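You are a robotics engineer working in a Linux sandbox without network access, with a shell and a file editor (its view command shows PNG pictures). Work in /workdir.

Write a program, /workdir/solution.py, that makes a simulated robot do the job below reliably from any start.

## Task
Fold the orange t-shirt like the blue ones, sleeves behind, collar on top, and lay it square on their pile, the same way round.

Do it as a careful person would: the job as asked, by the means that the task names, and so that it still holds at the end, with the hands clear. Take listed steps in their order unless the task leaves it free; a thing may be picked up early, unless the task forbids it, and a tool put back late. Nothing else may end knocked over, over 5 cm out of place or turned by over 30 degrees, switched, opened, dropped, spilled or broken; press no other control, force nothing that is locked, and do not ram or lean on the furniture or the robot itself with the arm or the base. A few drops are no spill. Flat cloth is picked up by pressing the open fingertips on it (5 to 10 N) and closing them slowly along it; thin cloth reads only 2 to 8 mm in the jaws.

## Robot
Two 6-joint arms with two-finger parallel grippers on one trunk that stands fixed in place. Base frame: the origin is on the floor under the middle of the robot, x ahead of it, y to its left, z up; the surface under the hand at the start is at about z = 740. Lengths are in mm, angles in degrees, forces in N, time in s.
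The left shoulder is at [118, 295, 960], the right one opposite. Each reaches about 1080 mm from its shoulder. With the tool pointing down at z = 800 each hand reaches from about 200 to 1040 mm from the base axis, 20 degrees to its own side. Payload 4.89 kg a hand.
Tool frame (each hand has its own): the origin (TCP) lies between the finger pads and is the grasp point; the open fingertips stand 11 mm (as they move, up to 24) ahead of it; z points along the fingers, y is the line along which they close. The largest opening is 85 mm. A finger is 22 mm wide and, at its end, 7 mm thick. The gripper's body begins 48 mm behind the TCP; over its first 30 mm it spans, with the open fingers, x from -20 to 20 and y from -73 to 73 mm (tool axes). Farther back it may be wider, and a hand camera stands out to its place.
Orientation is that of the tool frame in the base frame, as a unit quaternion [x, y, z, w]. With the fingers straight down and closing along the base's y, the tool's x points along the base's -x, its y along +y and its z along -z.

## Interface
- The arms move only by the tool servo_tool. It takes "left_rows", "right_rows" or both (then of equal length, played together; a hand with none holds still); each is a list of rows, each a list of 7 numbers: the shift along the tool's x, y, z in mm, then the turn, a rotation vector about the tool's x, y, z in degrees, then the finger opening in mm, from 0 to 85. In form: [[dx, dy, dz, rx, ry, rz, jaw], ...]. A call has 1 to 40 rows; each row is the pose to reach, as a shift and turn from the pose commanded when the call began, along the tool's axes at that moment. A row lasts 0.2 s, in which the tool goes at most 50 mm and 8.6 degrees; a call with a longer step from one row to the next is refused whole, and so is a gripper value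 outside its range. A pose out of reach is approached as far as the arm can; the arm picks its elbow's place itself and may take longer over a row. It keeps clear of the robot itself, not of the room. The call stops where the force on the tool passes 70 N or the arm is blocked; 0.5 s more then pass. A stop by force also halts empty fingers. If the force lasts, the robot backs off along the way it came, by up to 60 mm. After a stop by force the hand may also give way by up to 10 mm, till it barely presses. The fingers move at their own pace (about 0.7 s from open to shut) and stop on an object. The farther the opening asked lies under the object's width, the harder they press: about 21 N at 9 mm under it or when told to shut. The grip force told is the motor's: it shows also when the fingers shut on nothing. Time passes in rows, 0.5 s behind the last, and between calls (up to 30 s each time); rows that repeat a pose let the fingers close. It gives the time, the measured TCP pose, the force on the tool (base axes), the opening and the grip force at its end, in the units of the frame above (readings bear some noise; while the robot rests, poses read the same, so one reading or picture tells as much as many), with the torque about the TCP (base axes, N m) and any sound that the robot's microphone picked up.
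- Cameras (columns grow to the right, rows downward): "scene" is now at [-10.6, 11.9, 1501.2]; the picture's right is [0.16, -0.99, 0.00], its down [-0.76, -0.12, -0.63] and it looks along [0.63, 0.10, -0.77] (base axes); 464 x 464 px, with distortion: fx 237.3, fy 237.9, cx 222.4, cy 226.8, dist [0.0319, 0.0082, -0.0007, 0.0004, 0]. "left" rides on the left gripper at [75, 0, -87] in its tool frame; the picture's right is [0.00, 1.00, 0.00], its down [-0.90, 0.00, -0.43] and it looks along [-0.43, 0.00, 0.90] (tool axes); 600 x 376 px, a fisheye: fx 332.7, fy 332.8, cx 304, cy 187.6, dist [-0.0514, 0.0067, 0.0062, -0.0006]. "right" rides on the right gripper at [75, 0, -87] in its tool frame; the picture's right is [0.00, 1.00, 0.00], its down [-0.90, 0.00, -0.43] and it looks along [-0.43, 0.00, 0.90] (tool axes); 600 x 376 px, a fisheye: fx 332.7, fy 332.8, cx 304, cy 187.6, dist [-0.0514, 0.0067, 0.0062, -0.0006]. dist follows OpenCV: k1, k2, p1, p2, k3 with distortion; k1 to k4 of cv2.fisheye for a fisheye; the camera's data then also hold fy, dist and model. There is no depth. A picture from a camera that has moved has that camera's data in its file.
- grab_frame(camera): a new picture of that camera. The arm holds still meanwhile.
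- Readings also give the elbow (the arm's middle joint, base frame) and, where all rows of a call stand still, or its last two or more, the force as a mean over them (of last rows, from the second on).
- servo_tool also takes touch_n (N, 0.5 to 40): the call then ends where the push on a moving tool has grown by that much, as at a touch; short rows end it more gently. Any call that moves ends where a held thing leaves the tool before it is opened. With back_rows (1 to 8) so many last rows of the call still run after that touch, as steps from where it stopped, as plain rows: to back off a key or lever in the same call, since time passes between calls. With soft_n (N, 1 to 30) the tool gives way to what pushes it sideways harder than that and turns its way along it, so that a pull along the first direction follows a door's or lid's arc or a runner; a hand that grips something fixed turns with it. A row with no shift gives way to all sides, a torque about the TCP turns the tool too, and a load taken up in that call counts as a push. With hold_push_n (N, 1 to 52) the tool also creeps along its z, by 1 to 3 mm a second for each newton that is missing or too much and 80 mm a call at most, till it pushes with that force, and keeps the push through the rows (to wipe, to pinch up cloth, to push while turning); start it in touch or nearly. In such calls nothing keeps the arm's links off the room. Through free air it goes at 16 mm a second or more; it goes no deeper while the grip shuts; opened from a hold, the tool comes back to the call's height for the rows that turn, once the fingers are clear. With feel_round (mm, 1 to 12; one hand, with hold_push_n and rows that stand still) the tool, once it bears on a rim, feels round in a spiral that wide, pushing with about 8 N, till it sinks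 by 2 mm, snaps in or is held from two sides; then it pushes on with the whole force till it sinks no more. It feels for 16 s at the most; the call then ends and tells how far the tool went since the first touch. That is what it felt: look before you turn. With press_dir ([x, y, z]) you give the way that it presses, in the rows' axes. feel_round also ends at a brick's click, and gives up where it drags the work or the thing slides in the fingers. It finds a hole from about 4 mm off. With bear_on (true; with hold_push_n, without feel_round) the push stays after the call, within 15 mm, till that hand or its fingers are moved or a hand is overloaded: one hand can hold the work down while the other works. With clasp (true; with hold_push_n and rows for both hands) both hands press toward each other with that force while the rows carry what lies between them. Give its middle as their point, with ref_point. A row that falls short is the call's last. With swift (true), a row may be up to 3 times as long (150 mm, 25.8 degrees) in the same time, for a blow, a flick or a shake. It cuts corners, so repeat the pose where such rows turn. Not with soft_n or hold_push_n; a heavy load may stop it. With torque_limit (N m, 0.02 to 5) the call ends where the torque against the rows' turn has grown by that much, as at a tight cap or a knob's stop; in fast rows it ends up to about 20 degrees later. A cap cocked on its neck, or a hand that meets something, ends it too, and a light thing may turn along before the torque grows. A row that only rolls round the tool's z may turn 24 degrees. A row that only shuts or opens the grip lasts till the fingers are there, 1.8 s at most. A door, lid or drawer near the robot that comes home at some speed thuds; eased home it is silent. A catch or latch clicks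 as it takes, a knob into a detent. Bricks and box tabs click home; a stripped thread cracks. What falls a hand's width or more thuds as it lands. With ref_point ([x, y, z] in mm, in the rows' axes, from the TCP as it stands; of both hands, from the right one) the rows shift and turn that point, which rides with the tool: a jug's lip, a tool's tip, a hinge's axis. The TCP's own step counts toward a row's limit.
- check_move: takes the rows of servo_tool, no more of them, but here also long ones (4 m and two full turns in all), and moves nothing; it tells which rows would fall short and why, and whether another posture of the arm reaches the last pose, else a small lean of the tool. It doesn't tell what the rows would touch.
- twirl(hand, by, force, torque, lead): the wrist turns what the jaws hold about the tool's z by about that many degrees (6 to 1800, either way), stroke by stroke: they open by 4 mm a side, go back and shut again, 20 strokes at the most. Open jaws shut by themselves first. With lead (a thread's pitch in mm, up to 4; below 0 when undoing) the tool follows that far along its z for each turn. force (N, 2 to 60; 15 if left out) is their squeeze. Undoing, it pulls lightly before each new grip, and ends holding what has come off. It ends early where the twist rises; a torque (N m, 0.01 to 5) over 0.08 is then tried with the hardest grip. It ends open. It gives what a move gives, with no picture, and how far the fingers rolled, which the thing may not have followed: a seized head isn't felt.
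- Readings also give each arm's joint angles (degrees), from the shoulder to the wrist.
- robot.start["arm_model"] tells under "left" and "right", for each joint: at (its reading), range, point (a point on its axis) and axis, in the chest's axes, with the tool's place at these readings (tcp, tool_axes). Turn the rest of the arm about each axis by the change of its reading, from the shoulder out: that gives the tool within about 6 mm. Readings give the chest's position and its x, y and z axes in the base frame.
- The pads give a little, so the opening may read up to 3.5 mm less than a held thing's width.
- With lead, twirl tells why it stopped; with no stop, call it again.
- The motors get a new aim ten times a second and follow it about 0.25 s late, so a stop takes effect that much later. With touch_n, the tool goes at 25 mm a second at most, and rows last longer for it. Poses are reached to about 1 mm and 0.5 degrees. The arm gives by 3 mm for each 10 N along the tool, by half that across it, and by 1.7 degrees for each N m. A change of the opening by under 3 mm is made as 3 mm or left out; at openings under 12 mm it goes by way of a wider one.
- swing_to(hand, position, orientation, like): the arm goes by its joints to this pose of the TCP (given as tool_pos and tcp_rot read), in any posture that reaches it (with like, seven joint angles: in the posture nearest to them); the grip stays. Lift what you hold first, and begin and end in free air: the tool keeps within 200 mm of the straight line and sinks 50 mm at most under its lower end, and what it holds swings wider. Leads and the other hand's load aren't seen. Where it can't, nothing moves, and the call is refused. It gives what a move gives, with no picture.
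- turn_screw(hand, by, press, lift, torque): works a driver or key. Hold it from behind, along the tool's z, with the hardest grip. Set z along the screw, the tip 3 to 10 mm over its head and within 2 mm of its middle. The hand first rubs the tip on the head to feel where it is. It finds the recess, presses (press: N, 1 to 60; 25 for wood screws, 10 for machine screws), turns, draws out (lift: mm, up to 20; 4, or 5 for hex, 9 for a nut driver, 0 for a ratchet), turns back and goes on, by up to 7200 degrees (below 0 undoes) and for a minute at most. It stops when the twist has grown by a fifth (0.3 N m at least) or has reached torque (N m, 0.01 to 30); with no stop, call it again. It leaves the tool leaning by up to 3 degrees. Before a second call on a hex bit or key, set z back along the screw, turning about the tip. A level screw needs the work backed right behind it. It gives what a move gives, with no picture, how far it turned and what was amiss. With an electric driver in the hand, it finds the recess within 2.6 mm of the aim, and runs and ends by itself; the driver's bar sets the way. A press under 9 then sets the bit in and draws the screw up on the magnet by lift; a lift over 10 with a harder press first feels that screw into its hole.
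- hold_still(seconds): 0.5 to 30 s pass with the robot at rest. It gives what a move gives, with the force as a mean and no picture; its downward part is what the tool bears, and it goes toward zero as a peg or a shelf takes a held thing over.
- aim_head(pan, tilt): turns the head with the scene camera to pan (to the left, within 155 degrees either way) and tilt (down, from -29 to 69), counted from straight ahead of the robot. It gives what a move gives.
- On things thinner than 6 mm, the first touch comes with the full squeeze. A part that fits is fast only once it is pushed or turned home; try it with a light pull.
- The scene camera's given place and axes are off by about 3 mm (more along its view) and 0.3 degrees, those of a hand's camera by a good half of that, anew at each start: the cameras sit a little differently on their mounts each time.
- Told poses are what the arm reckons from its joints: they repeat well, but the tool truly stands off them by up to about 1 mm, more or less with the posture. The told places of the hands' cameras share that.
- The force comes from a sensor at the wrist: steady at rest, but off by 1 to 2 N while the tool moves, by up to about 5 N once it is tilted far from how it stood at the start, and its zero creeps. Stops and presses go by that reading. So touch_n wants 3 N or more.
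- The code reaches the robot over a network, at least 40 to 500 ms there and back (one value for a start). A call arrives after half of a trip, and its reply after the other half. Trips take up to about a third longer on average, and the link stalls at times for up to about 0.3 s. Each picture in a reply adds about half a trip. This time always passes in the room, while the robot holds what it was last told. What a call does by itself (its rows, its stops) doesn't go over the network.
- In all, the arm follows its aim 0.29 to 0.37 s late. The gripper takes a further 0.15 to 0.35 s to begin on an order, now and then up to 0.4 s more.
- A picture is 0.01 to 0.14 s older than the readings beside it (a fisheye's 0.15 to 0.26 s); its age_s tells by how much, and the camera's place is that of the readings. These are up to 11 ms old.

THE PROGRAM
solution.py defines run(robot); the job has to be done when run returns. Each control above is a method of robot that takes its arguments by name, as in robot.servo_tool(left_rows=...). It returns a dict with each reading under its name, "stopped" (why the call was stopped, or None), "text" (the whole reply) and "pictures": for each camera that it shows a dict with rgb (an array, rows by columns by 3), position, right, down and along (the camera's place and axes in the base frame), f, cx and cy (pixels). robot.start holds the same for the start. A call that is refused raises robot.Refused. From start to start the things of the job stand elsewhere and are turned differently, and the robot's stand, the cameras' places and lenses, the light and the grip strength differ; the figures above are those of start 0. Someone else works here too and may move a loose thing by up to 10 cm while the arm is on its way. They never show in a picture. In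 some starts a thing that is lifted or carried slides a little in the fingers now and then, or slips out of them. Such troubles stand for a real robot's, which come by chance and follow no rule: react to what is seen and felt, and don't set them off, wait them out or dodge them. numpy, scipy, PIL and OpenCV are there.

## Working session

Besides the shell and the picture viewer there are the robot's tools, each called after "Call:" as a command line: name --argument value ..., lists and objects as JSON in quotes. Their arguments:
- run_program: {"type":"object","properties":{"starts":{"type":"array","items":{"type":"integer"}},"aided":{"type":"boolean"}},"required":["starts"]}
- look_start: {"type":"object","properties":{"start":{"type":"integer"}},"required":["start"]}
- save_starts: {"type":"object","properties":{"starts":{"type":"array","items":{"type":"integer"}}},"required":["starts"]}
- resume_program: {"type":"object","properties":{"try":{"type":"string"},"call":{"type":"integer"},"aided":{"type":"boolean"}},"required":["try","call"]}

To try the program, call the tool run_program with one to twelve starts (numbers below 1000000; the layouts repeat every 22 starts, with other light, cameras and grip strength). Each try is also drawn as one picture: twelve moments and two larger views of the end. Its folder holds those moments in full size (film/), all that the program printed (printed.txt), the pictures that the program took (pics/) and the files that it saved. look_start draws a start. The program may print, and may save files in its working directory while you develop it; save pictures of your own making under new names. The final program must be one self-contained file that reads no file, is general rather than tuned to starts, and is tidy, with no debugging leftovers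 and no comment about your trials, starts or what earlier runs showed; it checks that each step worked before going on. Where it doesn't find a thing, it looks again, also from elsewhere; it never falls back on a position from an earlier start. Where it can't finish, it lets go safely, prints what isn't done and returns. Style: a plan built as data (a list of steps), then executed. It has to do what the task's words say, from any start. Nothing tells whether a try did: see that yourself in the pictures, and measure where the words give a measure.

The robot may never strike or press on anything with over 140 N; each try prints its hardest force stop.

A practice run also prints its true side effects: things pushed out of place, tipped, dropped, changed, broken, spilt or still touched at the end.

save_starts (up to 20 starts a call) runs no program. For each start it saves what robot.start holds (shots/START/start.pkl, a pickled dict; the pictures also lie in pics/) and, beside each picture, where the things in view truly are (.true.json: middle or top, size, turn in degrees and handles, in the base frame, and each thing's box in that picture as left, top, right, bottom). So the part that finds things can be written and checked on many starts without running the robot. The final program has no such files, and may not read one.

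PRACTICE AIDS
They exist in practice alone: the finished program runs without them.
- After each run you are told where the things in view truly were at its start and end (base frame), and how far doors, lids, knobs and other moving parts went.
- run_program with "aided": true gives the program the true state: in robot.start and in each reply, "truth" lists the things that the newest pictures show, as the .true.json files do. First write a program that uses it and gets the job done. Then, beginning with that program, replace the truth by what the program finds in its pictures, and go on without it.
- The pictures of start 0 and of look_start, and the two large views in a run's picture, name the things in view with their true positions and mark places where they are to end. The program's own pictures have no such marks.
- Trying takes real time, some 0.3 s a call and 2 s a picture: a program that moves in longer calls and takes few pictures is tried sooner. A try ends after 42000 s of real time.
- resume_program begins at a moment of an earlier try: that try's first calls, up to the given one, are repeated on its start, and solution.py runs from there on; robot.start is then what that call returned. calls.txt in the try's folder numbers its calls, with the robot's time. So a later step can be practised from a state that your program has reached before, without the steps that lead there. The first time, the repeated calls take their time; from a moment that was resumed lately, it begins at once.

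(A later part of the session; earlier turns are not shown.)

```bash
cd /workdir && cat dev/a_base.py dev/b_see.py
```

```text
from collections import namedtuple
from contextlib import suppress
from functools import partial
from itertools import combinations, product

import cv2
import numpy as np
from scipy import ndimage, optimize
from scipy.spatial import cKDTree
from scipy.spatial.transform import Rotation

HANDS = ("left", "right")
OTHER = {"left": "right", "right": "left"}


class Setback(Exception):
    """A step did not work, but it can be tried again."""


class Spoilt(Setback):
    """The shirt has lost its shape and has to be opened out anew."""


def unit(v):
    v = np.asarray(v, float)
    return v / (np.linalg.norm(v, axis=-1, keepdims=True) + 1e-9)


def heading(v):
    return float(np.degrees(np.arctan2(v[1], v[0])))


def direction(degrees):
    return np.array([np.cos(np.radians(degrees)), np.sin(np.radians(degrees))])


def left_of(v):
    return np.array([-v[1], v[0]])


def wrap(degrees, period=360.0):
    return (degrees + period / 2) % period - period / 2


# ---------------------------------------------------------------- arms
# A pose is [x, y, z, yaw, lean x, lean y, jaw]. Its place is that of the shut
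# fingertips; the lean (degrees) is the way that the fingers point off the vertical.

TIP = 24.0
UPPER_ARM, FOREARM, WRIST_SIDE, WRIST_LINK, HAND_LENGTH = 425.0, 392.0, 134.0, 100.0, 242.0
FINGERS_DOWN = Rotation.from_quat([0, 1, 0, 0])


def pose(xy, z, yaw=0.0, lean=(0.0, 0.0), jaw=0.0):
    return np.array([xy[0], xy[1], z, yaw, lean[0], lean[1], jaw], float)


def changed(p, xy=None, z=None, yaw=None, lean=None, jaw=None):
    p = np.array(p, float)
    for where, value in ((slice(0, 2), xy), (2, z), (3, yaw), (slice(4, 6), lean), (6, jaw)):
        if value is not None:
            p[where] = value
    return p


def raised(p, by):
    return changed(p, z=p[2] + by)


def turn_of(p):
    p = np.asarray(p, float)
    zero = np.zeros_like(p[..., 3])
    lean = Rotation.from_rotvec(np.stack([p[..., 5], -p[..., 4], zero], -1), degrees=True)
    return lean * Rotation.from_rotvec(np.stack([zero, zero, p[..., 3]], -1), degrees=True) * FINGERS_DOWN


def tip_drop(p):
    """How far the lowest edge of the fingertips lies under the pose's place."""
    axes = turn_of(p).as_matrix()
    ahead = np.interp(p[6], [0, 15, 30, 45, 60, 85], [24.2, 24.5, 23.7, 22.0, 18.6, 11.0]) - TIP
    return -ahead * axes[2, 2] + 11 * abs(axes[2, 0]) + (p[6] / 2 + 7) * abs(axes[2, 1])


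class Arm:
    """The geometry of one arm, for planning."""

    def __init__(self, start, hand):
        self.side = 1.0 if hand == "left" else -1.0
        self.base = np.array(start["arm_model"][hand]["point"][0]) + start["chest position"]

    def solve(self, poses):
        """Spare reach (mm; under 0 is out of reach) and balls that cover the links, the fingertips last."""
        poses = np.atleast_2d(poses)
        axes = turn_of(poses).as_matrix()
        tx, ty, tz = axes[:, :, 0], axes[:, :, 1], axes[:, :, 2]
        tcp = poses[:, :3] - TIP * tz
        wrist = tcp - HAND_LENGTH * tz
        d = wrist - self.base
        radius = np.maximum(np.hypot(d[:, 0], d[:, 1]), WRIST_SIDE + 1)
        pan = np.arctan2(d[:, 1], d[:, 0]) + self.side * np.arcsin(WRIST_SIDE / radius)
        out = np.stack([np.cos(pan), np.sin(pan), 0 * pan], -1)
        across = np.stack([-np.sin(pan), np.cos(pan), 0 * pan], -1)
        link = np.cross(tz, across)
        bend = np.linalg.norm(link, axis=1)
        link /= bend[:, None] + 1e-9
        knuckle = wrist - WRIST_LINK * link
        u, v = ((knuckle - self.base) * out).sum(1), knuckle[:, 2] - self.base[2]
        span = np.hypot(u, v)
        roll = np.degrees(np.arctan2((np.cross(link, tx) * tz).sum(1), -(link * tx).sum(1)))
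        rough = poses[:, 3] - np.degrees(pan)
        roll = rough + wrap(roll - rough)
        spare = np.min([UPPER_ARM + FOREARM - 8 - span, span - 150, u - 60, (168 - abs(roll)) * 5, (bend - 0.4) * 500], 0)
        rise = np.arctan2(v, u) + np.arccos(np.clip((span**2 + UPPER_ARM**2 - FOREARM**2) / (2 * span * UPPER_ARM), -1, 1))
        elbow = self.base + UPPER_ARM * (out * np.cos(rise)[:, None] + np.outer(np.sin(rise), [0, 0, 1]))
        inward, spread = -self.side * across, poses[:, 6:] / 2 + 4
        chains = [(self.base + 138 * inward, elbow + 138 * inward, 6, 66),
                  (elbow, knuckle - 127 * inward, 8, 52),
                  (knuckle - 140 * inward, knuckle, 4, 48),
                  (knuckle - 20 * link, wrist, 4, 48),
                  (wrist - 20 * tz, tcp - 105 * tz, 5, 45),
                  (tcp - 87 * tz + 40 * tx, tcp - 87 * tz + 68 * tx, 2, 26),
                  (tcp - 62 * tz - 46 * ty, tcp - 62 * tz + 46 * ty, 4, 24),
                  (tcp - 28 * tz - ty * (spread + 12), tcp - 28 * tz + ty * (spread + 12), 2, 21),
                  (tcp - ty * spread, tcp + ty * spread, 2, 18)]
        centres = np.stack([a + (b - a) * s for a, b, n, _ in chains for s in np.linspace(0, 1, n)], 1)
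        return spare, centres, np.array([r for _, _, n, r in chains for _ in range(n)], float)

    def outward(self, poses):
        return unit(np.asarray(poses)[..., :2] - self.base[:2])

    def facing(self, poses):
        """About the heading of the arm at these poses."""
        x, y = (poses[:, :2] - self.base[:2]).T
        return np.degrees(np.arctan2(y, x) + self.side * np.arcsin(WRIST_SIDE / np.maximum(np.hypot(x, y), 200)))


class Hands:
    """Moves the hands through poses given in the base frame."""

    def __init__(self, robot):
        self.robot, self.reading = robot, robot.start
        self.arm = {h: Arm(robot.start, h) for h in HANDS}
        self.at, self.aim = {}, {}
        for h in HANDS:
            self.take_reading(h, 0.0, 0.0 if self.reading[h + "_gripper_force"] > 3 else min(self.width(h), 85.0))

    def measured(self, hand):
        return np.array(self.reading[hand + "_tool_pos"], float), Rotation.from_quat(self.reading[hand + "_tcp_rot"])

    def width(self, hand):
        return self.reading[hand + "_width"]

    def force(self, hand):
        return np.array(self.reading[hand + "_wrist_force"], float)

    def take_reading(self, hand, near_yaw, jaw):
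        tcp, turn = self.aim[hand] = self.measured(hand)
        z = turn.apply([0, 0, 1])
        p = pose(tcp + TIP * z, tcp[2] + TIP * z[2], 0, unit(z[:2]) * np.degrees(np.arccos(min(-z[2], 1))), jaw)
        yaw = -(turn_of(p).inv() * turn).as_rotvec(degrees=True)[2]
        self.at[hand] = changed(p, yaw=near_yaw + wrap(yaw - near_yaw))

    def rows_through(self, paths, pace):
        """The paths cut into rows of at most `pace` mm, the hands keeping step."""
        rows = {h: [self.at[h]] for h in paths}
        count = max(len(path) for path in paths.values())
        for i, step in enumerate(np.broadcast_to(pace, count)):
            legs = {h: (rows[h][-1], path[min(i, len(path) - 1)]) for h, path in paths.items()}
            turn_step = 22.0 if np.max(pace) > 45 else 7.5
            n = max(max(np.linalg.norm((b - a)[:3]) / step, np.linalg.norm((b - a)[3:6]) / turn_step) for a, b in legs.values())
            n = max(1, int(np.ceil(n - 1e-6)))
            while any(np.degrees((t[:-1].inv() * t[1:]).magnitude().max()) > 1.1 * turn_step
                      for t in (turn_of(np.linspace(a, b, n + 1)) for a, b in legs.values())):
                n += 1
            for h, (a, b) in legs.items():
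                rows[h] += list(np.linspace(a, b, n + 1)[1:])
        return {h: np.array(r[1:]) for h, r in rows.items()}

    def follow(self, paths, pace=45.0, **options):
        """Plays the paths; returns why the robot stopped short, or None."""
        rows = self.rows_through(paths, pace)
        if np.max(pace) > 45:
            options["swift"] = True
        for first in range(0, len(next(iter(rows.values()))), 40):
            part = {h: r[first:first + 40] for h, r in rows.items()}
            call = {}
            for h, r in part.items():
                turns = turn_of(r)
                tcps = r[:, :3] - TIP * turns.apply([0, 0, 1])
                back = self.aim[h][1].inv()
                call[h + "_rows"] = np.column_stack([back.apply(tcps - self.aim[h][0]), (back * turns).as_rotvec(degrees=True),
                                                     np.clip(r[:, 6], 0, 85)]).round(3).tolist()
            self.reading = self.robot.servo_tool(**call, **options)
            if not all([self.settle(h, r) for h, r in part.items()]):
                return self.reading["stopped"] or "a hand fell short of its pose"
        return None

    def settle(self, hand, rows):
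        """Keeps track of the commanded pose, from which the next rows count; tells whether it was reached."""
        tcp, turn = self.measured(hand)
        wanted_turn = turn_of(rows[-1])
        wanted = rows[-1, :3] - TIP * wanted_turn.apply([0, 0, 1])
        if self.reading["stopped"] or np.linalg.norm(tcp - wanted) > 15:
            nearest = rows[np.argmin(np.linalg.norm(rows[:, :3] - tcp - TIP * turn.apply([0, 0, 1]), axis=1)
                                     + np.degrees((turn_of(rows).inv() * turn).magnitude()))]
            self.take_reading(hand, nearest[3], nearest[6])
            return False
        trust = 0.6 if np.linalg.norm(self.force(hand)) < 2.5 else 0.0
        slip = Rotation.from_rotvec(trust * (wanted_turn.inv() * turn).as_rotvec())
        self.at[hand], self.aim[hand] = rows[-1].copy(), (wanted + trust * (tcp - wanted), wanted_turn * slip)
        return True


# ---------------------------------------------------------------- seeing
# Pictures are redrawn as maps: views from straight above onto a level plane.

CELL = 2.0
MAP_ORIGIN = np.array([1500.0, 1100.0])
MAP_SHAPE = (750, 1100)


def to_place(cells):
    """Base-frame x, y of map cells given as (column, row)."""
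    return MAP_ORIGIN - CELL * np.asarray(cells, float)[..., ::-1]


def to_cell(places):
    return ((MAP_ORIGIN - np.asarray(places, float)[..., :2]) / CELL)[..., ::-1]


MAP_PLACES = to_place(np.stack(np.meshgrid(np.arange(MAP_SHAPE[1]), np.arange(MAP_SHAPE[0])), -1)).astype(np.float32)


def value_at(image, places):
    cells = to_cell(places)
    return ndimage.map_coordinates(image.astype(np.float32, copy=False), np.stack([np.atleast_1d(cells[..., 1]), np.atleast_1d(cells[..., 0])]), order=1, mode="nearest")


def project(picture, points):
    """Pixels of base-frame points; points behind the camera fall outside the picture."""
    d = np.asarray(points) - np.asarray(picture["position"], np.float32)
    x, y, z = (d @ np.asarray(picture[axis], np.float32) for axis in ("right", "down", "along"))
    k = [float(c) for c in picture.get("dist", [])] + [0.0] * 5
    if picture.get("model") == "fisheye":
        r = np.hypot(x, y) + 1e-6
        t = np.arctan2(r, z)
        t2 = t * t
        scale = t * (1 + t2 * (k[0] + t2 * (k[1] + t2 * (k[2] + t2 * k[3])))) / r
        u, v = x * scale, y * scale
    else:
        a, b = np.clip(x / np.maximum(z, 1), -3, 3), np.clip(y / np.maximum(z, 1), -3, 3)
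        r2 = a * a + b * b
        scale = 1 + r2 * (k[0] + r2 * (k[1] + r2 * k[4]))
        u = a * scale + 2 * k[2] * a * b + k[3] * (r2 + 2 * a * a)
        v = b * scale + k[2] * (r2 + 2 * b * b) + 2 * k[3] * a * b
    pixels = np.stack([picture["cx"] + picture["f"] * u, picture["cy"] + picture.get("fy", picture["f"]) * v], -1)
    return np.where((z > 1)[..., None], pixels, -100).astype(np.float32)


def blobs(mask, least):
    """The connected parts of a mask of at least that many square mm, the largest first."""
    _, labels, stats, _ = cv2.connectedComponentsWithStats(mask.astype(np.uint8))
    order = 1 + np.argsort(-stats[1:, cv2.CC_STAT_AREA])
    return [labels == i for i in order if stats[i, cv2.CC_STAT_AREA] * CELL**2 >= least]


def disc(radius):
    n = int(round(radius / CELL))
    return cv2.getStructuringElement(cv2.MORPH_ELLIPSE, (2 * n + 1, 2 * n + 1))


def outline(mask):
    """The border of a mask, anticlockwise, as places 2 mm apart."""
    contours, _ = cv2.findContours(mask.astype(np.uint8), cv2.RETR_EXTERNAL, cv2.CHAIN_APPROX_NONE)
    ring = ndimage.gaussian_filter1d(to_place(max(contours, key=cv2.contourArea)[:, 0]), 1.5, axis=0, mode="wrap")
    return resample(np.vstack([ring, ring[:1]]), 2.0)


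def resample(line, step):
    run = np.r_[0, np.cumsum(np.linalg.norm(np.diff(line, axis=0), axis=1))]
    at = np.arange(0, run[-1], step)
    return np.column_stack([np.interp(at, run, column) for column in np.transpose(line)])


class Frame:
    """A place on the table with a direction, and the size of a rectangle about it."""

    def __init__(self, origin, ahead, size=(0.0, 0.0)):
        self.origin, self.ahead, self.size = np.array(origin, float), unit(ahead), np.array(size, float)
        self.left = left_of(self.ahead)
        self.axes = np.array([self.ahead, self.left])

    def local(self, places):
        return (np.asarray(places)[..., :2] - self.origin) @ self.axes.T

    def place(self, local):
        return self.origin + np.asarray(local, float) @ self.axes

    def depth(self, places):
        """How far places lie inside the rectangle."""
        return np.min(self.size / 2 - abs(self.local(places)), axis=-1)

    def corners(self):
        return self.place(self.size / 2 * [(1, 1), (1, -1), (-1, -1), (-1, 1)])

    def rim(self):
        return resample(self.corners()[[0, 1, 2, 3, 0]], 2.0)

    def shifted(self, local):
        return Frame(self.place(local), self.ahead, self.size)

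    def between(self, low, high):
        return Frame(self.place(np.add(low, high) / 2), self.ahead, np.subtract(high, low))


class View:
    """One picture as a map at the height z; `balls` are the parts of the robot that may hide it."""

    def __init__(self, picture, z, balls=None):
        self.picture = picture
        points = np.dstack([MAP_PLACES, np.full(MAP_SHAPE, z, np.float32)])
        pixels = project(picture, points)
        rgb = np.ascontiguousarray(picture["rgb"]).astype(np.float32)
        plain = (np.ptp(rgb, axis=2) < 0.4 * rgb.max(2)) & (rgb.max(2) > 90) & (rgb.max(2) < 250)
        if plain.sum() > 500:
            rgb /= np.median(rgb[plain] / rgb[plain].mean(1, keepdims=True), 0)
        self.rgb = cv2.remap(rgb, pixels, None, cv2.INTER_LINEAR, borderMode=cv2.BORDER_REPLICATE)
        self.seen = cv2.remap(np.ones(rgb.shape[:2], np.uint8), pixels, None, cv2.INTER_NEAREST) > 0
        if balls is not None:
            self.seen &= ~self.hidden(points[2::5, 2::5] - picture["position"], balls[0] - picture["position"], balls[1])
        r, g, b = cv2.split(cv2.GaussianBlur(self.rgb, (0, 0), 0.7))
        self.grey = (r + g + b) / 3
        self.warmth = (r - b) / (r + b + 20)
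        self.orange = self.seen & (self.warmth > 0.29) & (r > 1.2 * g)
        self.blue = self.seen & (self.warmth < -0.16) & (b > 1.2 * g)

    @staticmethod
    def hidden(rays, centres, radii):
        away = np.linalg.norm(centres, axis=1)
        clear = away > radii + 25
        rays = rays / np.linalg.norm(rays, axis=2, keepdims=True)
        hit = (rays @ centres[clear].T > np.sqrt(away[clear] ** 2 - radii[clear] ** 2)).any(2)
        return cv2.resize(hit.astype(np.uint8), MAP_SHAPE[::-1], interpolation=cv2.INTER_NEAREST) > 0


def grown(mask, radius):
    return cv2.dilate(mask.astype(np.uint8), disc(radius)) > 0


def solid(mask, radius):
    """A mask with its gaps and holes filled."""
    return ndimage.binary_fill_holes(cv2.morphologyEx(mask.astype(np.uint8), cv2.MORPH_CLOSE, disc(radius)))


def garment(view, colour):
    """The patch of that colour which is most like a garment on a plain table, or None."""
    best, found = 0.0, None
    for patch in blobs(cv2.morphologyEx(colour.astype(np.uint8), cv2.MORPH_OPEN, disc(6)), 12000)[:12]:
        ring = grown(patch, 50) & ~grown(patch, 20) & view.seen
        score = np.mean(abs(view.warmth[ring]) < 0.1) * np.median(abs(view.warmth[patch])) if ring.any() else 0.0
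        if score > max(best, 0.15):
            best, found = score, solid(patch, 20)
    return found


def find_table(view, garments):
    """The table's rectangle: on each side of the garments, the first long edge that is sharper than a shadow's."""
    usable = (~grown(~view.seen, 12) & ~grown(garments, 30)).astype(np.float32)
    shade = cv2.GaussianBlur(np.log(view.grey + 10), (0, 0), 2.0)
    slope = -np.dstack(np.gradient(shade)) * usable[..., None]
    middle = MAP_PLACES[garments].mean(0)
    near = (np.linalg.norm(MAP_PLACES - middle, axis=2) < 650) & (np.linalg.norm(slope, axis=2) > 0.006)
    places, slopes = MAP_PLACES[near] - middle, np.clip(slope[near], -0.05, 0.05)

    def sharpness(angle):
        return np.sum(np.bincount(((places @ direction(angle) + 700) / 6).astype(int), slopes @ direction(angle)) ** 2)

    frame = Frame(middle, direction(max(np.arange(-60, 60.1, 0.5), key=sharpness)))

    def edge(way, low, high):
        steps = np.arange(np.max((MAP_PLACES[garments] - middle) @ way), 1300.0, CELL)
        grid = middle + steps[:, None, None] * way + np.arange(low, high, 10.0)[:, None] * left_of(way)
        known = value_at(usable, grid) > 0.9
        change = abs(np.ma.median(np.ma.array(value_at(slope @ way, grid), mask=~known), axis=1).filled(0))
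        change[known.sum(1) < 12] = 0
        hits = np.nonzero(change > max(0.01, 0.2 * change.max()))[0]
        if len(hits) == 0:
            return steps[np.nonzero(known.sum(1) >= 12)[0].max(initial=0)]
        return steps[hits[0] + np.argmax(change[hits[0]:hits[0] + 8])]

    far, close = edge(frame.ahead, -500, 500), edge(-frame.ahead, -500, 500)
    left, right = edge(frame.left, 30 - far, close - 30), edge(-frame.left, 30 - close, far - 30)
    return frame.between((-close, -right), (far, left))


def fit_rectangle(border):
    """The rectangle along whose sides most of an outline runs."""
    centre, size, angle = cv2.minAreaRect(border.astype(np.float32))

    def frame(v):
        return Frame(v[:2], direction(v[2]), v[3:])

    guess = np.r_[centre, angle, np.array(size) - 10]
    return frame(optimize.least_squares(lambda v: frame(v).depth(border), guess, loss="soft_l1", f_scale=2.0).x)


def ink(view, mask):
    """Where the white print shows on a garment."""
    inner = ~grown(~mask, 14) & view.seen
    pale = cv2.GaussianBlur(view.rgb.min(2) / (view.rgb.max(2) + 10), (0, 0), 1.0)
    return inner & (pale > np.median(pale[inner]) + 0.15) & (view.grey > np.median(view.grey[inner])) if inner.any() else inner


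def extent(frame, border):
    local = frame.local(border)
    return frame.between(*np.percentile(local, (3, 97), axis=0))


def box_of(border, ahead):
    """The rectangle of an outline, pointing the most nearly along `ahead`."""
    box = fit_rectangle(border)
    return extent(Frame(box.origin, max((box.ahead, box.left, -box.ahead, -box.left), key=lambda way: way @ ahead)), border)


def folded_frame(view, mask):
    """The rectangle of a folded shirt, pointing to its collar: away from the print, which lies by the fold."""
    border, printed = outline(mask), ink(view, mask)
    if printed.sum() * CELL**2 < 300:
        return None
    return box_of(border, border.mean(0) - MAP_PLACES[printed].mean(0))


def follow_pile(pile, views):
    """The pile's rectangle, moved onto as much of its outline as the views show past the hanging shirt."""
    blues = [solid(v.blue, 14) for v in views]
    bare = np.any([v.seen & ~blue & ~grown(v.warmth > 0.2, 10) for v, blue in zip(views, blues)], 0)
    patches = blobs(np.any(blues, 0) & ~bare & (pile.depth(MAP_PLACES) > -170), 3000)
    rim = MAP_PLACES[np.any(patches, 0) & grown(bare, 2)] if patches else []
    if len(rim) < 100:
        return pile

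    def frame(v):
        return Frame(pile.origin + v[:2], direction(heading(pile.ahead) + v[2] / 2), pile.size)

    fits = [optimize.least_squares(lambda v: np.r_[frame(v).depth(rim), 0.2 * v], (x, y, 0.0), loss="soft_l1", f_scale=3.0)
            for x, y in product((0.0, 70.0, -70.0), repeat=2)]
    return frame(min(fits, key=lambda fit: fit.cost).x)


def height_of(places, pictures, heights):
    """The height at which two pictures agree best about these places."""
    def likeness(z):
        points = np.column_stack([places, np.full(len(places), z)])
        a, b = (ndimage.map_coordinates(grey, project(p, points).T[::-1], order=1) for p, grey in zip(pictures, greys))
        return np.nan_to_num(np.corrcoef(a, b)[0, 1])

    greys = [cv2.GaussianBlur(np.mean(p["rgb"], axis=2), (0, 0), 1.2) for p in pictures]
    return max(heights, key=likeness)
```

```bash
cd /workdir && cat dev/c_shirt.py dev/d_move.py dev/e_work.py
```

```text
# ---------------------------------------------------------------- the shirt's shape
# The left half of a t-shirt's outline as (ahead, left), counted from the top of the collar.

NECK, COLLAR, SHOULDER, SEAM, UPPER_SLEEVE, SLEEVE_TIP, CUFF, ARMPIT, HEM = HALF_SHIRT = np.array(
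    [(-10, 0), (0, 56), (-16, 75), (-47, 148), (-80, 205), (-130, 263), (-215, 207), (-206, 173), (-478, 171)], float)
MIRROR = np.array([1.0, -1.0])
WHOLE_SHIRT = np.vstack([HALF_SHIRT, HALF_SHIRT[::-1] * MIRROR])


def match_stretch(border, stretch):
    """Where a stretch of the pattern best fits an outline: the misfit (mm) and the pattern's frame."""
    pattern, ring = resample(stretch, 6.0) @ [1, 1j], border @ [1, 1j]
    best = (np.inf, None)
    for pull in (0.9, 0.93, 0.96, 1.0, 1.04):
        runs = ring[(np.arange(len(ring))[:, None] + np.round(np.arange(len(pattern)) * 3 * pull).astype(int)) % len(ring)]
        a, b = pattern - pattern.mean(), runs - runs.mean(1, keepdims=True)
        turns = np.exp(1j * np.angle(b @ a.conj()))
        misfits = np.sqrt(np.mean(abs(b - turns[:, None] * a) ** 2, axis=1))
        i = np.argmin(misfits)
        if misfits[i] < best[0]:
            origin = runs[i].mean() - turns[i] * pattern.mean()
            best = (misfits[i], Frame((origin.real, origin.imag), (turns[i].real, turns[i].imag)))
    return best


def find_shoulder(border):
    """The collar with one spread shoulder and sleeve: the misfit and the pattern's frame."""
    stretch = np.vstack([HALF_SHIRT[:7], (CUFF + ARMPIT) / 2])
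    return min(match_stretch(border, stretch), match_stretch(border, stretch[::-1] * MIRROR), key=lambda match: match[0])


def top_edge(left):
    return np.array([np.interp(abs(left), HALF_SHIRT[:6, 1], HALF_SHIRT[:6, 0]), left])


def inset(ahead):
    """How much narrower than the pile a side is folded, since it springs back, most at the hem."""
    return np.interp(ahead, (HEM[0], SLEEVE_TIP[0]), V["inset"])


def pattern(left=np.inf, right=np.inf):
    """The outline of the shirt with its sides folded in for these half widths."""
    ahead, across = resample(WHOLE_SHIRT, 2.0).T
    return np.column_stack([ahead, np.clip(across, inset(ahead) - right, left - inset(ahead))])


def fit_pattern(border, shape, ahead, cut_off):
    """The frame that lays a shape, as `cut_off` leaves it, over an outline; it is turned about as `ahead` tells."""
    shape, tree = resample(shape, 8.0), cKDTree(border)
    middle = shape.mean(0)

    def frame(v):
        about = Frame(border.mean(0) + v[:2], direction(heading(ahead) + v[2] / 4))
        return Frame(about.place(-middle), about.ahead)

    v = np.zeros(3)
    for reach in (30.0, 6.0):
        v = optimize.least_squares(lambda v: tree.query(cut_off(frame(v).place(shape)))[0], v, loss="cauchy", f_scale=reach).x
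    return frame(v)


def crossing(frame, border, axis, at, sign):
    """The outermost place where the border crosses the line at which that coordinate of the frame is `at`."""
    local = frame.local(border)
    return border[np.argmax(sign * local[:, 1 - axis] - 20 * np.maximum(abs(local[:, axis] - at) - 3, 0))]


def outermost(border, way):
    return border[np.argmax(border @ way)]


def nearest(border, place):
    return border[np.argmin(np.linalg.norm(border - place, axis=1))]


def filled(polygon):
    return cv2.fillPoly(np.zeros(MAP_SHAPE, np.uint8), [to_cell(polygon).round().astype(np.int32)], 1) > 0


# ---------------------------------------------------------------- moving safely

TABLE_Z = 740.0
END_ROOM, SHELF_DEPTH, SHELF_Z = 130.0, 230.0, 1380.0
FAST, HOVER = 110.0, 110.0
HOME = {"left": pose((300, 190), 1290, 0, (6, 0), 85), "right": pose((300, -230), 1290, 0, (6, 0), 85)}
ASIDE = {"left": pose((360, 340), 1140, jaw=85), "right": pose((320, -580), 1140, jaw=85)}

# Where the fingertips meet, the line along which they close, their opening,
# by how many degrees the line may be off, and the height of what the cloth lies on.
Pinch = namedtuple("Pinch", "place line jaw plays z", defaults=((20,), TABLE_Z))


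def least_gaps(one, other):
    """Row by row, the least gap between two sets of balls."""
    (a, ra), (b, rb) = one, other
    squares = (a * a).sum(2)[:, :, None] + (b * b).sum(2)[:, None] - 2 * a @ b.transpose(0, 2, 1)
    return (np.sqrt(np.maximum(squares, 0)) - ra[:, None] - rb).min((1, 2)) - 10


def leaving(p, jaw):
    """The poses by which a hand lets go and draws back."""
    opened = changed(p, jaw=jaw)
    back = opened.copy()
    back[:3] -= 45 * turn_of(p).apply([0, 0, 1])
    return [opened, back, raised(back, 80)]


def bridged(tracks, after):
    """Two tracks with poses put in after that index, so that the hands turn about each other without closing in."""
    a, b = (np.array([t[i] for t in tracks]) for i in (after, after + 1))
    spans = a[0, :2] - a[1, :2], b[0, :2] - b[1, :2]
    turn, between = wrap(heading(spans[1]) - heading(spans[0])), []
    for s in (1 / 3, 2 / 3):
        pair = a + s * (b - a)
        half = np.interp(s, (0, 1), np.linalg.norm(spans, axis=1)) / 2 * direction(heading(spans[0]) + s * turn)
        pair[:, :2] = pair[:, :2].mean(0) + [half, -half]
        between.append(pair)
    return [list(t[:after + 1]) + [pair[i] for pair in between] + list(t[after + 1:]) for i, t in enumerate(tracks)]


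class Mover(Hands):
    """Makes only such moves as keep the arms within reach and clear of each other and the room."""

    def __init__(self, robot):
        super().__init__(robot)
        self.table = self.pile = None
        self.pile_top = TABLE_Z

    def balls(self):
        solved = [self.arm[h].solve(self.at[h]) for h in HANDS]
        return np.vstack([s[1][0] for s in solved]), np.concatenate([s[2] for s in solved])

    def room_for(self, hand, rows, below=True):
        """Row by row, how much one arm has to spare; and its balls."""
        spare, centres, radii = self.arm[hand].solve(rows)
        z, gaps = centres[..., 2], []
        if self.table:
            to_back, to_end = np.moveaxis(self.table.size / 2 - self.table.local(centres), -1, 0)
            gaps += [to_back - radii, np.minimum(to_end, self.table.size[1] - to_end) + END_ROOM - radii,
                     np.maximum(to_back - SHELF_DEPTH, SHELF_Z - z) - radii]
        bulk = np.where(radii > 46, radii + 30, radii)
        if below:
            gaps.append(3 * (z - TABLE_Z - bulk)[:, :-4])
        if below and self.pile:
            gaps.append(3 * (np.maximum(-self.pile.depth(centres), z - self.pile_top + 6) - bulk))
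        return np.min([spare] + [g.min(1) for g in gaps], 0), centres, radii

    def leaning(self, hand, poses):
        """The poses, leant outward as little as will bring them within reach and the wrist off the walls."""
        tries, index = np.unique(np.reshape(poses, (-1, 7)), axis=0, return_inverse=True)
        best, spare = tries.copy(), self.room_for(hand, tries, False)[0]
        for _ in range(28):
            short = np.nonzero((spare < 15) & (spare > -400) & (np.linalg.norm(tries[:, 4:6], axis=1) < 85))[0]
            if len(short) == 0:
                break
            tries[short, 4:6] += 4 * self.arm[hand].outward(tries[short])
            now = self.room_for(hand, tries[short], False)[0]
            better = now > spare[short]
            best[short[better]], spare[short[better]] = tries[short[better]], now[better]
        return best[index.ravel()].reshape(np.shape(poses))

    def margin(self, paths):
        """The least room along the paths; where the arms stand tight already, only getting tighter counts."""
        rows = self.rows_through(paths, 40.0)
        count = len(next(iter(rows.values())))
        left, right = (self.room_for(h, np.vstack([self.at[h], rows.get(h, [self.at[h]] * count)])) for h in HANDS)
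        return min(m[1:].min() - min(m[0] - 3, 0) for m in (left[0], right[0], least_gaps(left[1:], right[1:])))

    def go(self, paths, pace=45.0):
        if self.margin(paths) < 0:
            raise Setback("there is no room for a move")
        why = self.follow(paths, pace)
        if why:
            raise Setback(f"a move stopped short: {why}")

    def travel(self, goals):
        """Brings empty hands to their goals by the shortest of a few routes that is clear."""
        def routes(h):
            here, goal = self.at[h], goals[h]
            high, home = max(here[2], goal[2], TABLE_Z + 250), ASIDE[h]
            thirds = np.linspace(here, goal, 4)[1:3]
            return [self.leaning(h, r + [goal]) for r in (
                list(thirds), [(here + goal) / 2, goal], [here, (here + goal) / 2], [goal, goal], [here, here],
                [changed(here, z=high), changed(goal, z=high)], [changed(p, xy=p[:2] + 90 * self.arm[h].outward(p)) for p in thirds],
                [(2 * here + home) / 3, (2 * goal + home) / 3], [home, home])]

        options = [dict(zip(goals, choice)) for choice in product(*map(routes, goals))]
        options.sort(key=lambda paths: len(next(iter(self.rows_through(paths, FAST).values()))))
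        options.insert(0, {h: [goal] for h, goal in goals.items()})
        for paths in options:
            if self.margin(paths) >= 0:
                return self.go(paths, FAST)
        raise Setback("there is no clear way for the hands")

    def choose(self, options):
        """Of each hand's (cost, path) options, the cheapest set with room to spare: (cost, paths). An idle hand waits aside."""
        known = {}
        for h in HANDS:
            costs, paths = zip(*options.get(h, [(0.0, [ASIDE[h]])]))
            paths = np.array(paths)
            if h in options:
                leant = self.leaning(h, paths)
                costs, paths = costs + 0.2 * np.linalg.norm(leant - paths, axis=2).max(1), leant
            fine = np.concatenate([paths, (paths[:, 1:] + paths[:, :-1]) / 2], 1)
            room, centres, radii = self.room_for(h, fine.reshape(-1, 7))
            room = room.reshape(len(paths), -1).min(1) if h in options else np.array([np.inf])
            fit = np.nonzero(room > 2)[0]
            known[h] = ((costs + np.maximum(0, 14 - room))[fit], paths[fit], centres.reshape(len(paths), -1, len(radii), 3)[fit], radii)
        (costs_l, paths_l, balls_l, radii_l), (costs_r, paths_r, balls_r, radii_r) = known["left"], known["right"]
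        sums, best = costs_l[:, None] + costs_r, (np.inf, None)
        for i, j in (divmod(k, len(costs_r)) for k in np.argsort(sums, axis=None)[:12000]):
            if sums[i, j] >= best[0]:
                break
            if least_gaps((balls_l[i, ::7], radii_l), (balls_r[j, ::7], radii_r)).min() > 4:
                gap = least_gaps((balls_l[i], radii_l), (balls_r[j], radii_r)).min()
                cost = sums[i, j] + max(0.0, 20 - gap)
                if gap > 4 and cost < best[0]:
                    best = (cost, {h: path for h, path in zip(HANDS, (paths_l[i], paths_r[j])) if h in options})
        return best

    def ways_to_pinch(self, hand, pinch):
        facing = heading(self.arm[hand].outward(pinch.place))
        for skew, flip, lean in product(np.r_[0, pinch.plays, np.negative(pinch.plays)], (-90, 90), (0, 15, -15, 30, -30, 42, -42)):
            line = direction(heading(pinch.line) + skew)
            twist = wrap(heading(line) + flip - facing)
            p = pose(pinch.place + 6 * np.sign(lean) * left_of(line), pinch.z, facing + twist, lean * left_of(line), pinch.jaw)
            yield 0.5 * abs(skew) + 0.012 * lean**2 + 0.1 * abs(lean) + 0.03 * abs(twist), raised(p, tip_drop(p) - 0.5)

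    def ways_along(self, hand, start, track, other_track):
        """Ways to follow a track. Its yaws count from the hand's at the start; if it ends open, the hand leaves."""
        arm, path = self.arm[hand], np.array(track)
        jaw, path[-1, 6] = path[-1, 6], 0.0
        wanted, facing = path[:, 3] + start[3], arm.facing(path)
        path[:, 3] = np.clip(wanted, facing - 160, facing + 160)
        outward = arm.outward(path)
        leans = [(0.0, 0.0), (5.0, 20 * outward), (12.0, 38 * outward)]
        if other_track is not None:
            inward = unit(np.array(other_track)[:, :2] - path[:, :2])
            leans += [(2.0, 15 * inward), (6.0, 30 * inward), (9.0, 20 * (inward + outward))]
        for (cost, lean), share in product(leans, (1.0, 0.5, 0.0) if path[:, 4:6].any() else (1.0,)):
            leant = path.copy()
            leant[:, 4:6] = share * leant[:, 4:6] + lean
            leant[0, 4:6] = 0.3 * leant[0, 4:6] + 0.7 * start[4:6]
            yield (cost + 0.3 * abs(wanted - path[:, 3]).max() + 24 * (1 - share),
                   np.vstack([leant] + (leaving(leant[-1], jaw) if jaw else [])))

    def plan_pinches(self, jobs):
        """For hands with a pinch and a track each: (cost, paths), each path beginning over and at its pinch."""
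        options = {}
        for h, (pinch, track) in jobs.items():
            other_track = jobs[OTHER[h]][1] if OTHER[h] in jobs else None
            starts = [(0.0, self.at[h])] if pinch is None else list(self.ways_to_pinch(h, pinch))
            room = self.room_for(h, np.array([p for _, p in starts]))[0]
            options[h] = [(cost + more, np.vstack([raised(p, HOVER if pinch else 0), p, path]))
                          for (cost, p), spare in zip(starts, room) if spare >= 15 or pinch is None
                          for more, path in self.ways_along(h, p, track, other_track)]
            if not options[h]:
                return np.inf, None
        return self.choose(options)

    def plan(self, jobs):
        """The better way to share one or two jobs between the hands: (cost, paths)."""
        return min((self.plan_pinches(dict(zip(order, jobs))) for order in (HANDS, HANDS[::-1])), key=lambda plan: plan[0])


# ---------------------------------------------------------------- handling cloth

Sight = namedtuple("Sight", "mask border views z")


def paths_of(plan, purpose):
    if plan[1] is None:
        raise Spoilt(f"the hands cannot reach to {purpose}")
    return plan[1]


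def part(paths, first, last=None):
    return {h: path[first:last] for h, path in paths.items()}


class Worker(Mover):
    """Looks at the cloth, pinches it up and lets it go."""

    def __init__(self, robot):
        super().__init__(robot)
        self.holding = set()
        self.sight = self.whereabouts = self.shirt = self.rested = None
        self.tried, self.lays, self.near_side, self.turned_over, self.spoilt = [], 0, 1, False, False

    def view(self, camera, z):
        """A picture is older than its readings, so the arms first come to rest."""
        if self.reading is not self.rested:
            self.reading = self.rested = self.robot.hold_still(seconds=0.5)
        return View(self.robot.grab_frame(camera=camera)["pictures"][camera], z, self.balls())

    def viewpoints(self, hand, target):
        usual = heading(self.table.ahead) / 2 - 30 * self.arm[hand].side
        for turn, (back, height, lean) in product(np.arange(-75, 76, 15), ((250, 500, 11), (170, 500, 5), (340, 450, 20))):
            way = direction(usual + turn)
            yield 0.3 * abs(turn) + abs(back - 250) / 8, [pose(target - back * way, TABLE_Z + height, usual + turn, lean * way, 85)]

    def viewpoints_above(self, hand, target):
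        for turn in np.arange(-150, 151, 15):
            yaw = heading(self.arm[hand].outward(target)) + turn
            p = pose(target + 39 * direction(yaw), TABLE_Z + 370, yaw, -17 * direction(yaw), 85)
            yield 0.05 * abs(turn) + np.linalg.norm(self.leaning(hand, p) - p), [p]

    def views_of(self, target, z, above):
        """Views from the free hands, or the right hand's alone from straight above."""
        free = [h for h in HANDS if h not in self.holding]
        options = {"right": list(self.viewpoints_above("right", target))} if above else {h: list(self.viewpoints(h, target)) for h in free}
        paths = self.choose({**options, **{h: [(0.0, [self.at[h]])] for h in self.holding}})[1]
        self.travel({h: paths.get(h, [ASIDE[h]])[0] if paths else HOME[h] for h in free})
        return [self.view(h, z) for h in options]

    def look(self, z=TABLE_Z + 4, above=False):
        """Looks at the shirt, and once more from a better place if it is not where it was left."""
        for _ in range(3):
            views = self.views_of(self.whereabouts, z, above)
            cloth = np.any([v.orange for v in views], 0) & np.all([v.orange | ~v.seen for v in views], 0)
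            patches = blobs(solid(cloth & (self.table.depth(MAP_PLACES) > -10), 4), 5000)
            if not patches:
                self.whereabouts = MAP_PLACES[self.search()[1]].mean(0)
                continue
            self.sight = Sight(patches[0], outline(patches[0]), views, z)
            aimed, self.whereabouts = self.whereabouts, MAP_PLACES[patches[0]].mean(0)
            if np.linalg.norm(aimed - self.whereabouts) < 160 or self.holding:
                return self.sight
        raise Setback("the orange shirt is not to be seen from close by")

    def search(self):
        """Looks round with the head: its view, and in it the orange shirt and the pile."""
        self.travel(HOME)
        for pan in (0, 25, -25):
            self.robot.aim_head(pan=pan, tilt=50)
            view = self.view("scene", TABLE_Z)
            shirt, pile = garment(view, view.orange), garment(view, view.blue)
            if shirt is not None and (pile is not None or self.pile):
                return view, shirt, pile
        raise Setback("the orange shirt or the blue pile is not to be seen")

    def measure_pile(self, near):
        for _ in range(3):
            views = self.views_of(near, self.pile_top - 10, above=True)
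            mask = garment(views[0], views[0].blue)
            if mask is None:
                mask = self.search()[2]
            if mask is None:
                break
            aimed, near = near, MAP_PLACES[mask].mean(0)
            if np.linalg.norm(near - aimed) > 40:
                continue
            if self.pile is None:
                self.pile_top = self.height_under(views[0], mask)
            view = View(views[0].picture, self.pile_top - 10)
            pile = folded_frame(view, garment(view, view.blue))
            if pile:
                self.pile = pile
                return
        raise Setback("the top of the blue pile is not to be made out")

    def height_under(self, view, mask):
        """The height of a patch in the right hand's view, from a second view beside it."""
        here = self.at["right"]
        self.travel({"right": changed(here, xy=here[:2] - 110 * self.arm["right"].outward(here))})
        second = self.view("right", self.pile_top)
        return height_of(MAP_PLACES[~grown(~mask, 16) & second.seen], (view.picture, second.picture), TABLE_Z + np.arange(10.0, 150.0))

    def check_unmoved(self, hand):
        """From just above a pinch: the cloth must still lie as it did at the last look."""
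        view = self.view(hand, self.sight.z)
        near = view.seen & (np.linalg.norm(MAP_PLACES - self.at[hand][:2], axis=2) < 60)
        gone = self.sight.mask & ~grown(solid(view.orange, 10), 10)
        come = view.orange & ~grown(self.sight.mask, 20)
        note("unmoved", np.sum(gone & near) * 4, np.sum(come & near) * 4)
        if np.sum((gone | come) & near) * CELL**2 > 600:
            self.sight = None
            raise Setback("the shirt has been moved")

    def pinch(self, paths, push=6.0, heaped=False):
        """Presses the open fingertips on the cloth at the start of each path and closes them; a heap is felt for."""
        poses = {h: path[1] for h, path in paths.items() if h not in self.holding}
        self.travel({h: paths[h][0] if h in paths else ASIDE[h] for h in HANDS if h not in self.holding})
        for h in poses:
            self.check_unmoved(h)
        self.sight, zero = None, {h: self.force(h)[2] for h in poses}
        if heaped:
            self.follow({h: [p] for h, p in poses.items()}, 10.0, touch_n=push)
            poses = {h: self.at[h] for h in poses}
        for harder in (0.0, 3.0):
            self.go({h: [raised(p, 24), raised(p, 8), p] for h, p in poses.items()})
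            pressed = {h: raised(p, np.clip((self.force(h)[2] - zero[h] - push - harder) / 2.1, -3, 10)) for h, p in poses.items()}
            self.go({h: [p, changed(p, jaw=0)] for h, p in pressed.items()})
            self.holding |= {h for h in poses if self.has_cloth(h)}
            poses = {h: p for h, p in poses.items() if h not in self.holding}
            if not poses:
                return
            self.go({h: [raised(self.at[h], 24), raised(p, 24)] for h, p in poses.items()})
        raise Setback("the fingers caught no cloth")

    def has_cloth(self, hand):
        return self.width(hand) > 0.8

    def bring(self, paths, pace=45.0):
        """Moves hands that hold the cloth."""
        try:
            self.go(paths, pace)
        except Setback as setback:
            raise Spoilt(str(setback)) from None
        if not all(map(self.has_cloth, self.holding)):
            raise Spoilt("the cloth slipped out of the fingers")

    def plan_onward(self, tracks):
        return paths_of(self.plan_pinches({h: (None, track) for h, track in tracks.items()}), "carry the shirt")

    def let_go(self, paths):
        """Plays the last three poses of the paths: open, draw back, rise."""
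        self.go(part(paths, -3, -2))
        self.holding -= set(paths)
        self.go(part(paths, -2), [20, 45])

    def free_hands(self):
        """After a setback: lays down what is still held, opens the hands and lifts them clear."""
        self.holding = set(filter(self.has_cloth, self.holding))
        for h in sorted(HANDS, key=lambda h: h in self.holding):
            if h in self.holding and self.at[h][2] > self.pile_top + 60:
                shift = self.open_place(300, 330) - np.mean([self.at[k][:2] for k in self.holding], 0)
                for share in (1.0, 0.6, 0.0):
                    paths = self.plan_pinches({k: (None, [pose(self.at[k][:2] + share * shift, z) for z in (self.at[k][2], self.pile_top + 50)])
                                               for k in self.holding})[1]
                    if paths and not self.follow(part(paths, 2)):
                        break
            if self.at[h][2] < TABLE_Z + 200 or self.at[h][6] == 0:
                self.follow({h: [changed(self.at[h], jaw=max(self.at[h][6], 40))]})
                for path in (leaving(self.at[h], self.at[h][6]), [raised(self.at[h], 100)]):
                    if self.margin({h: self.leaning(h, path)}) >= 0:
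                        self.follow({h: self.leaning(h, path)})
                        break
            self.holding.discard(h)
            if self.holding:
                with suppress(Setback):
                    self.travel({h: ASIDE[h]})

    def on_table(self, places, margin=-10.0):
        """The places, with those beyond a margin inside the table's near edge moved onto it."""
        return places + np.outer(np.maximum(margin - self.table.size[0] / 2 - self.table.local(places)[:, 0], 0), self.table.ahead)

    def surface_under(self, place):
        return self.pile_top if self.pile.depth(place) > 0 else TABLE_Z

    def open_place(self, from_edge, from_pile, least=0.0):
        """A place on the free part of the table: so far from its near edge and left of the pile, and `least` ahead of the robot."""
        place = self.table.place((from_edge - self.table.size[0] / 2, self.table.local(self.pile.corners())[:, 1].max() + from_pile))
        return place + max(0.0, least - place @ self.table.ahead) * self.table.ahead
```

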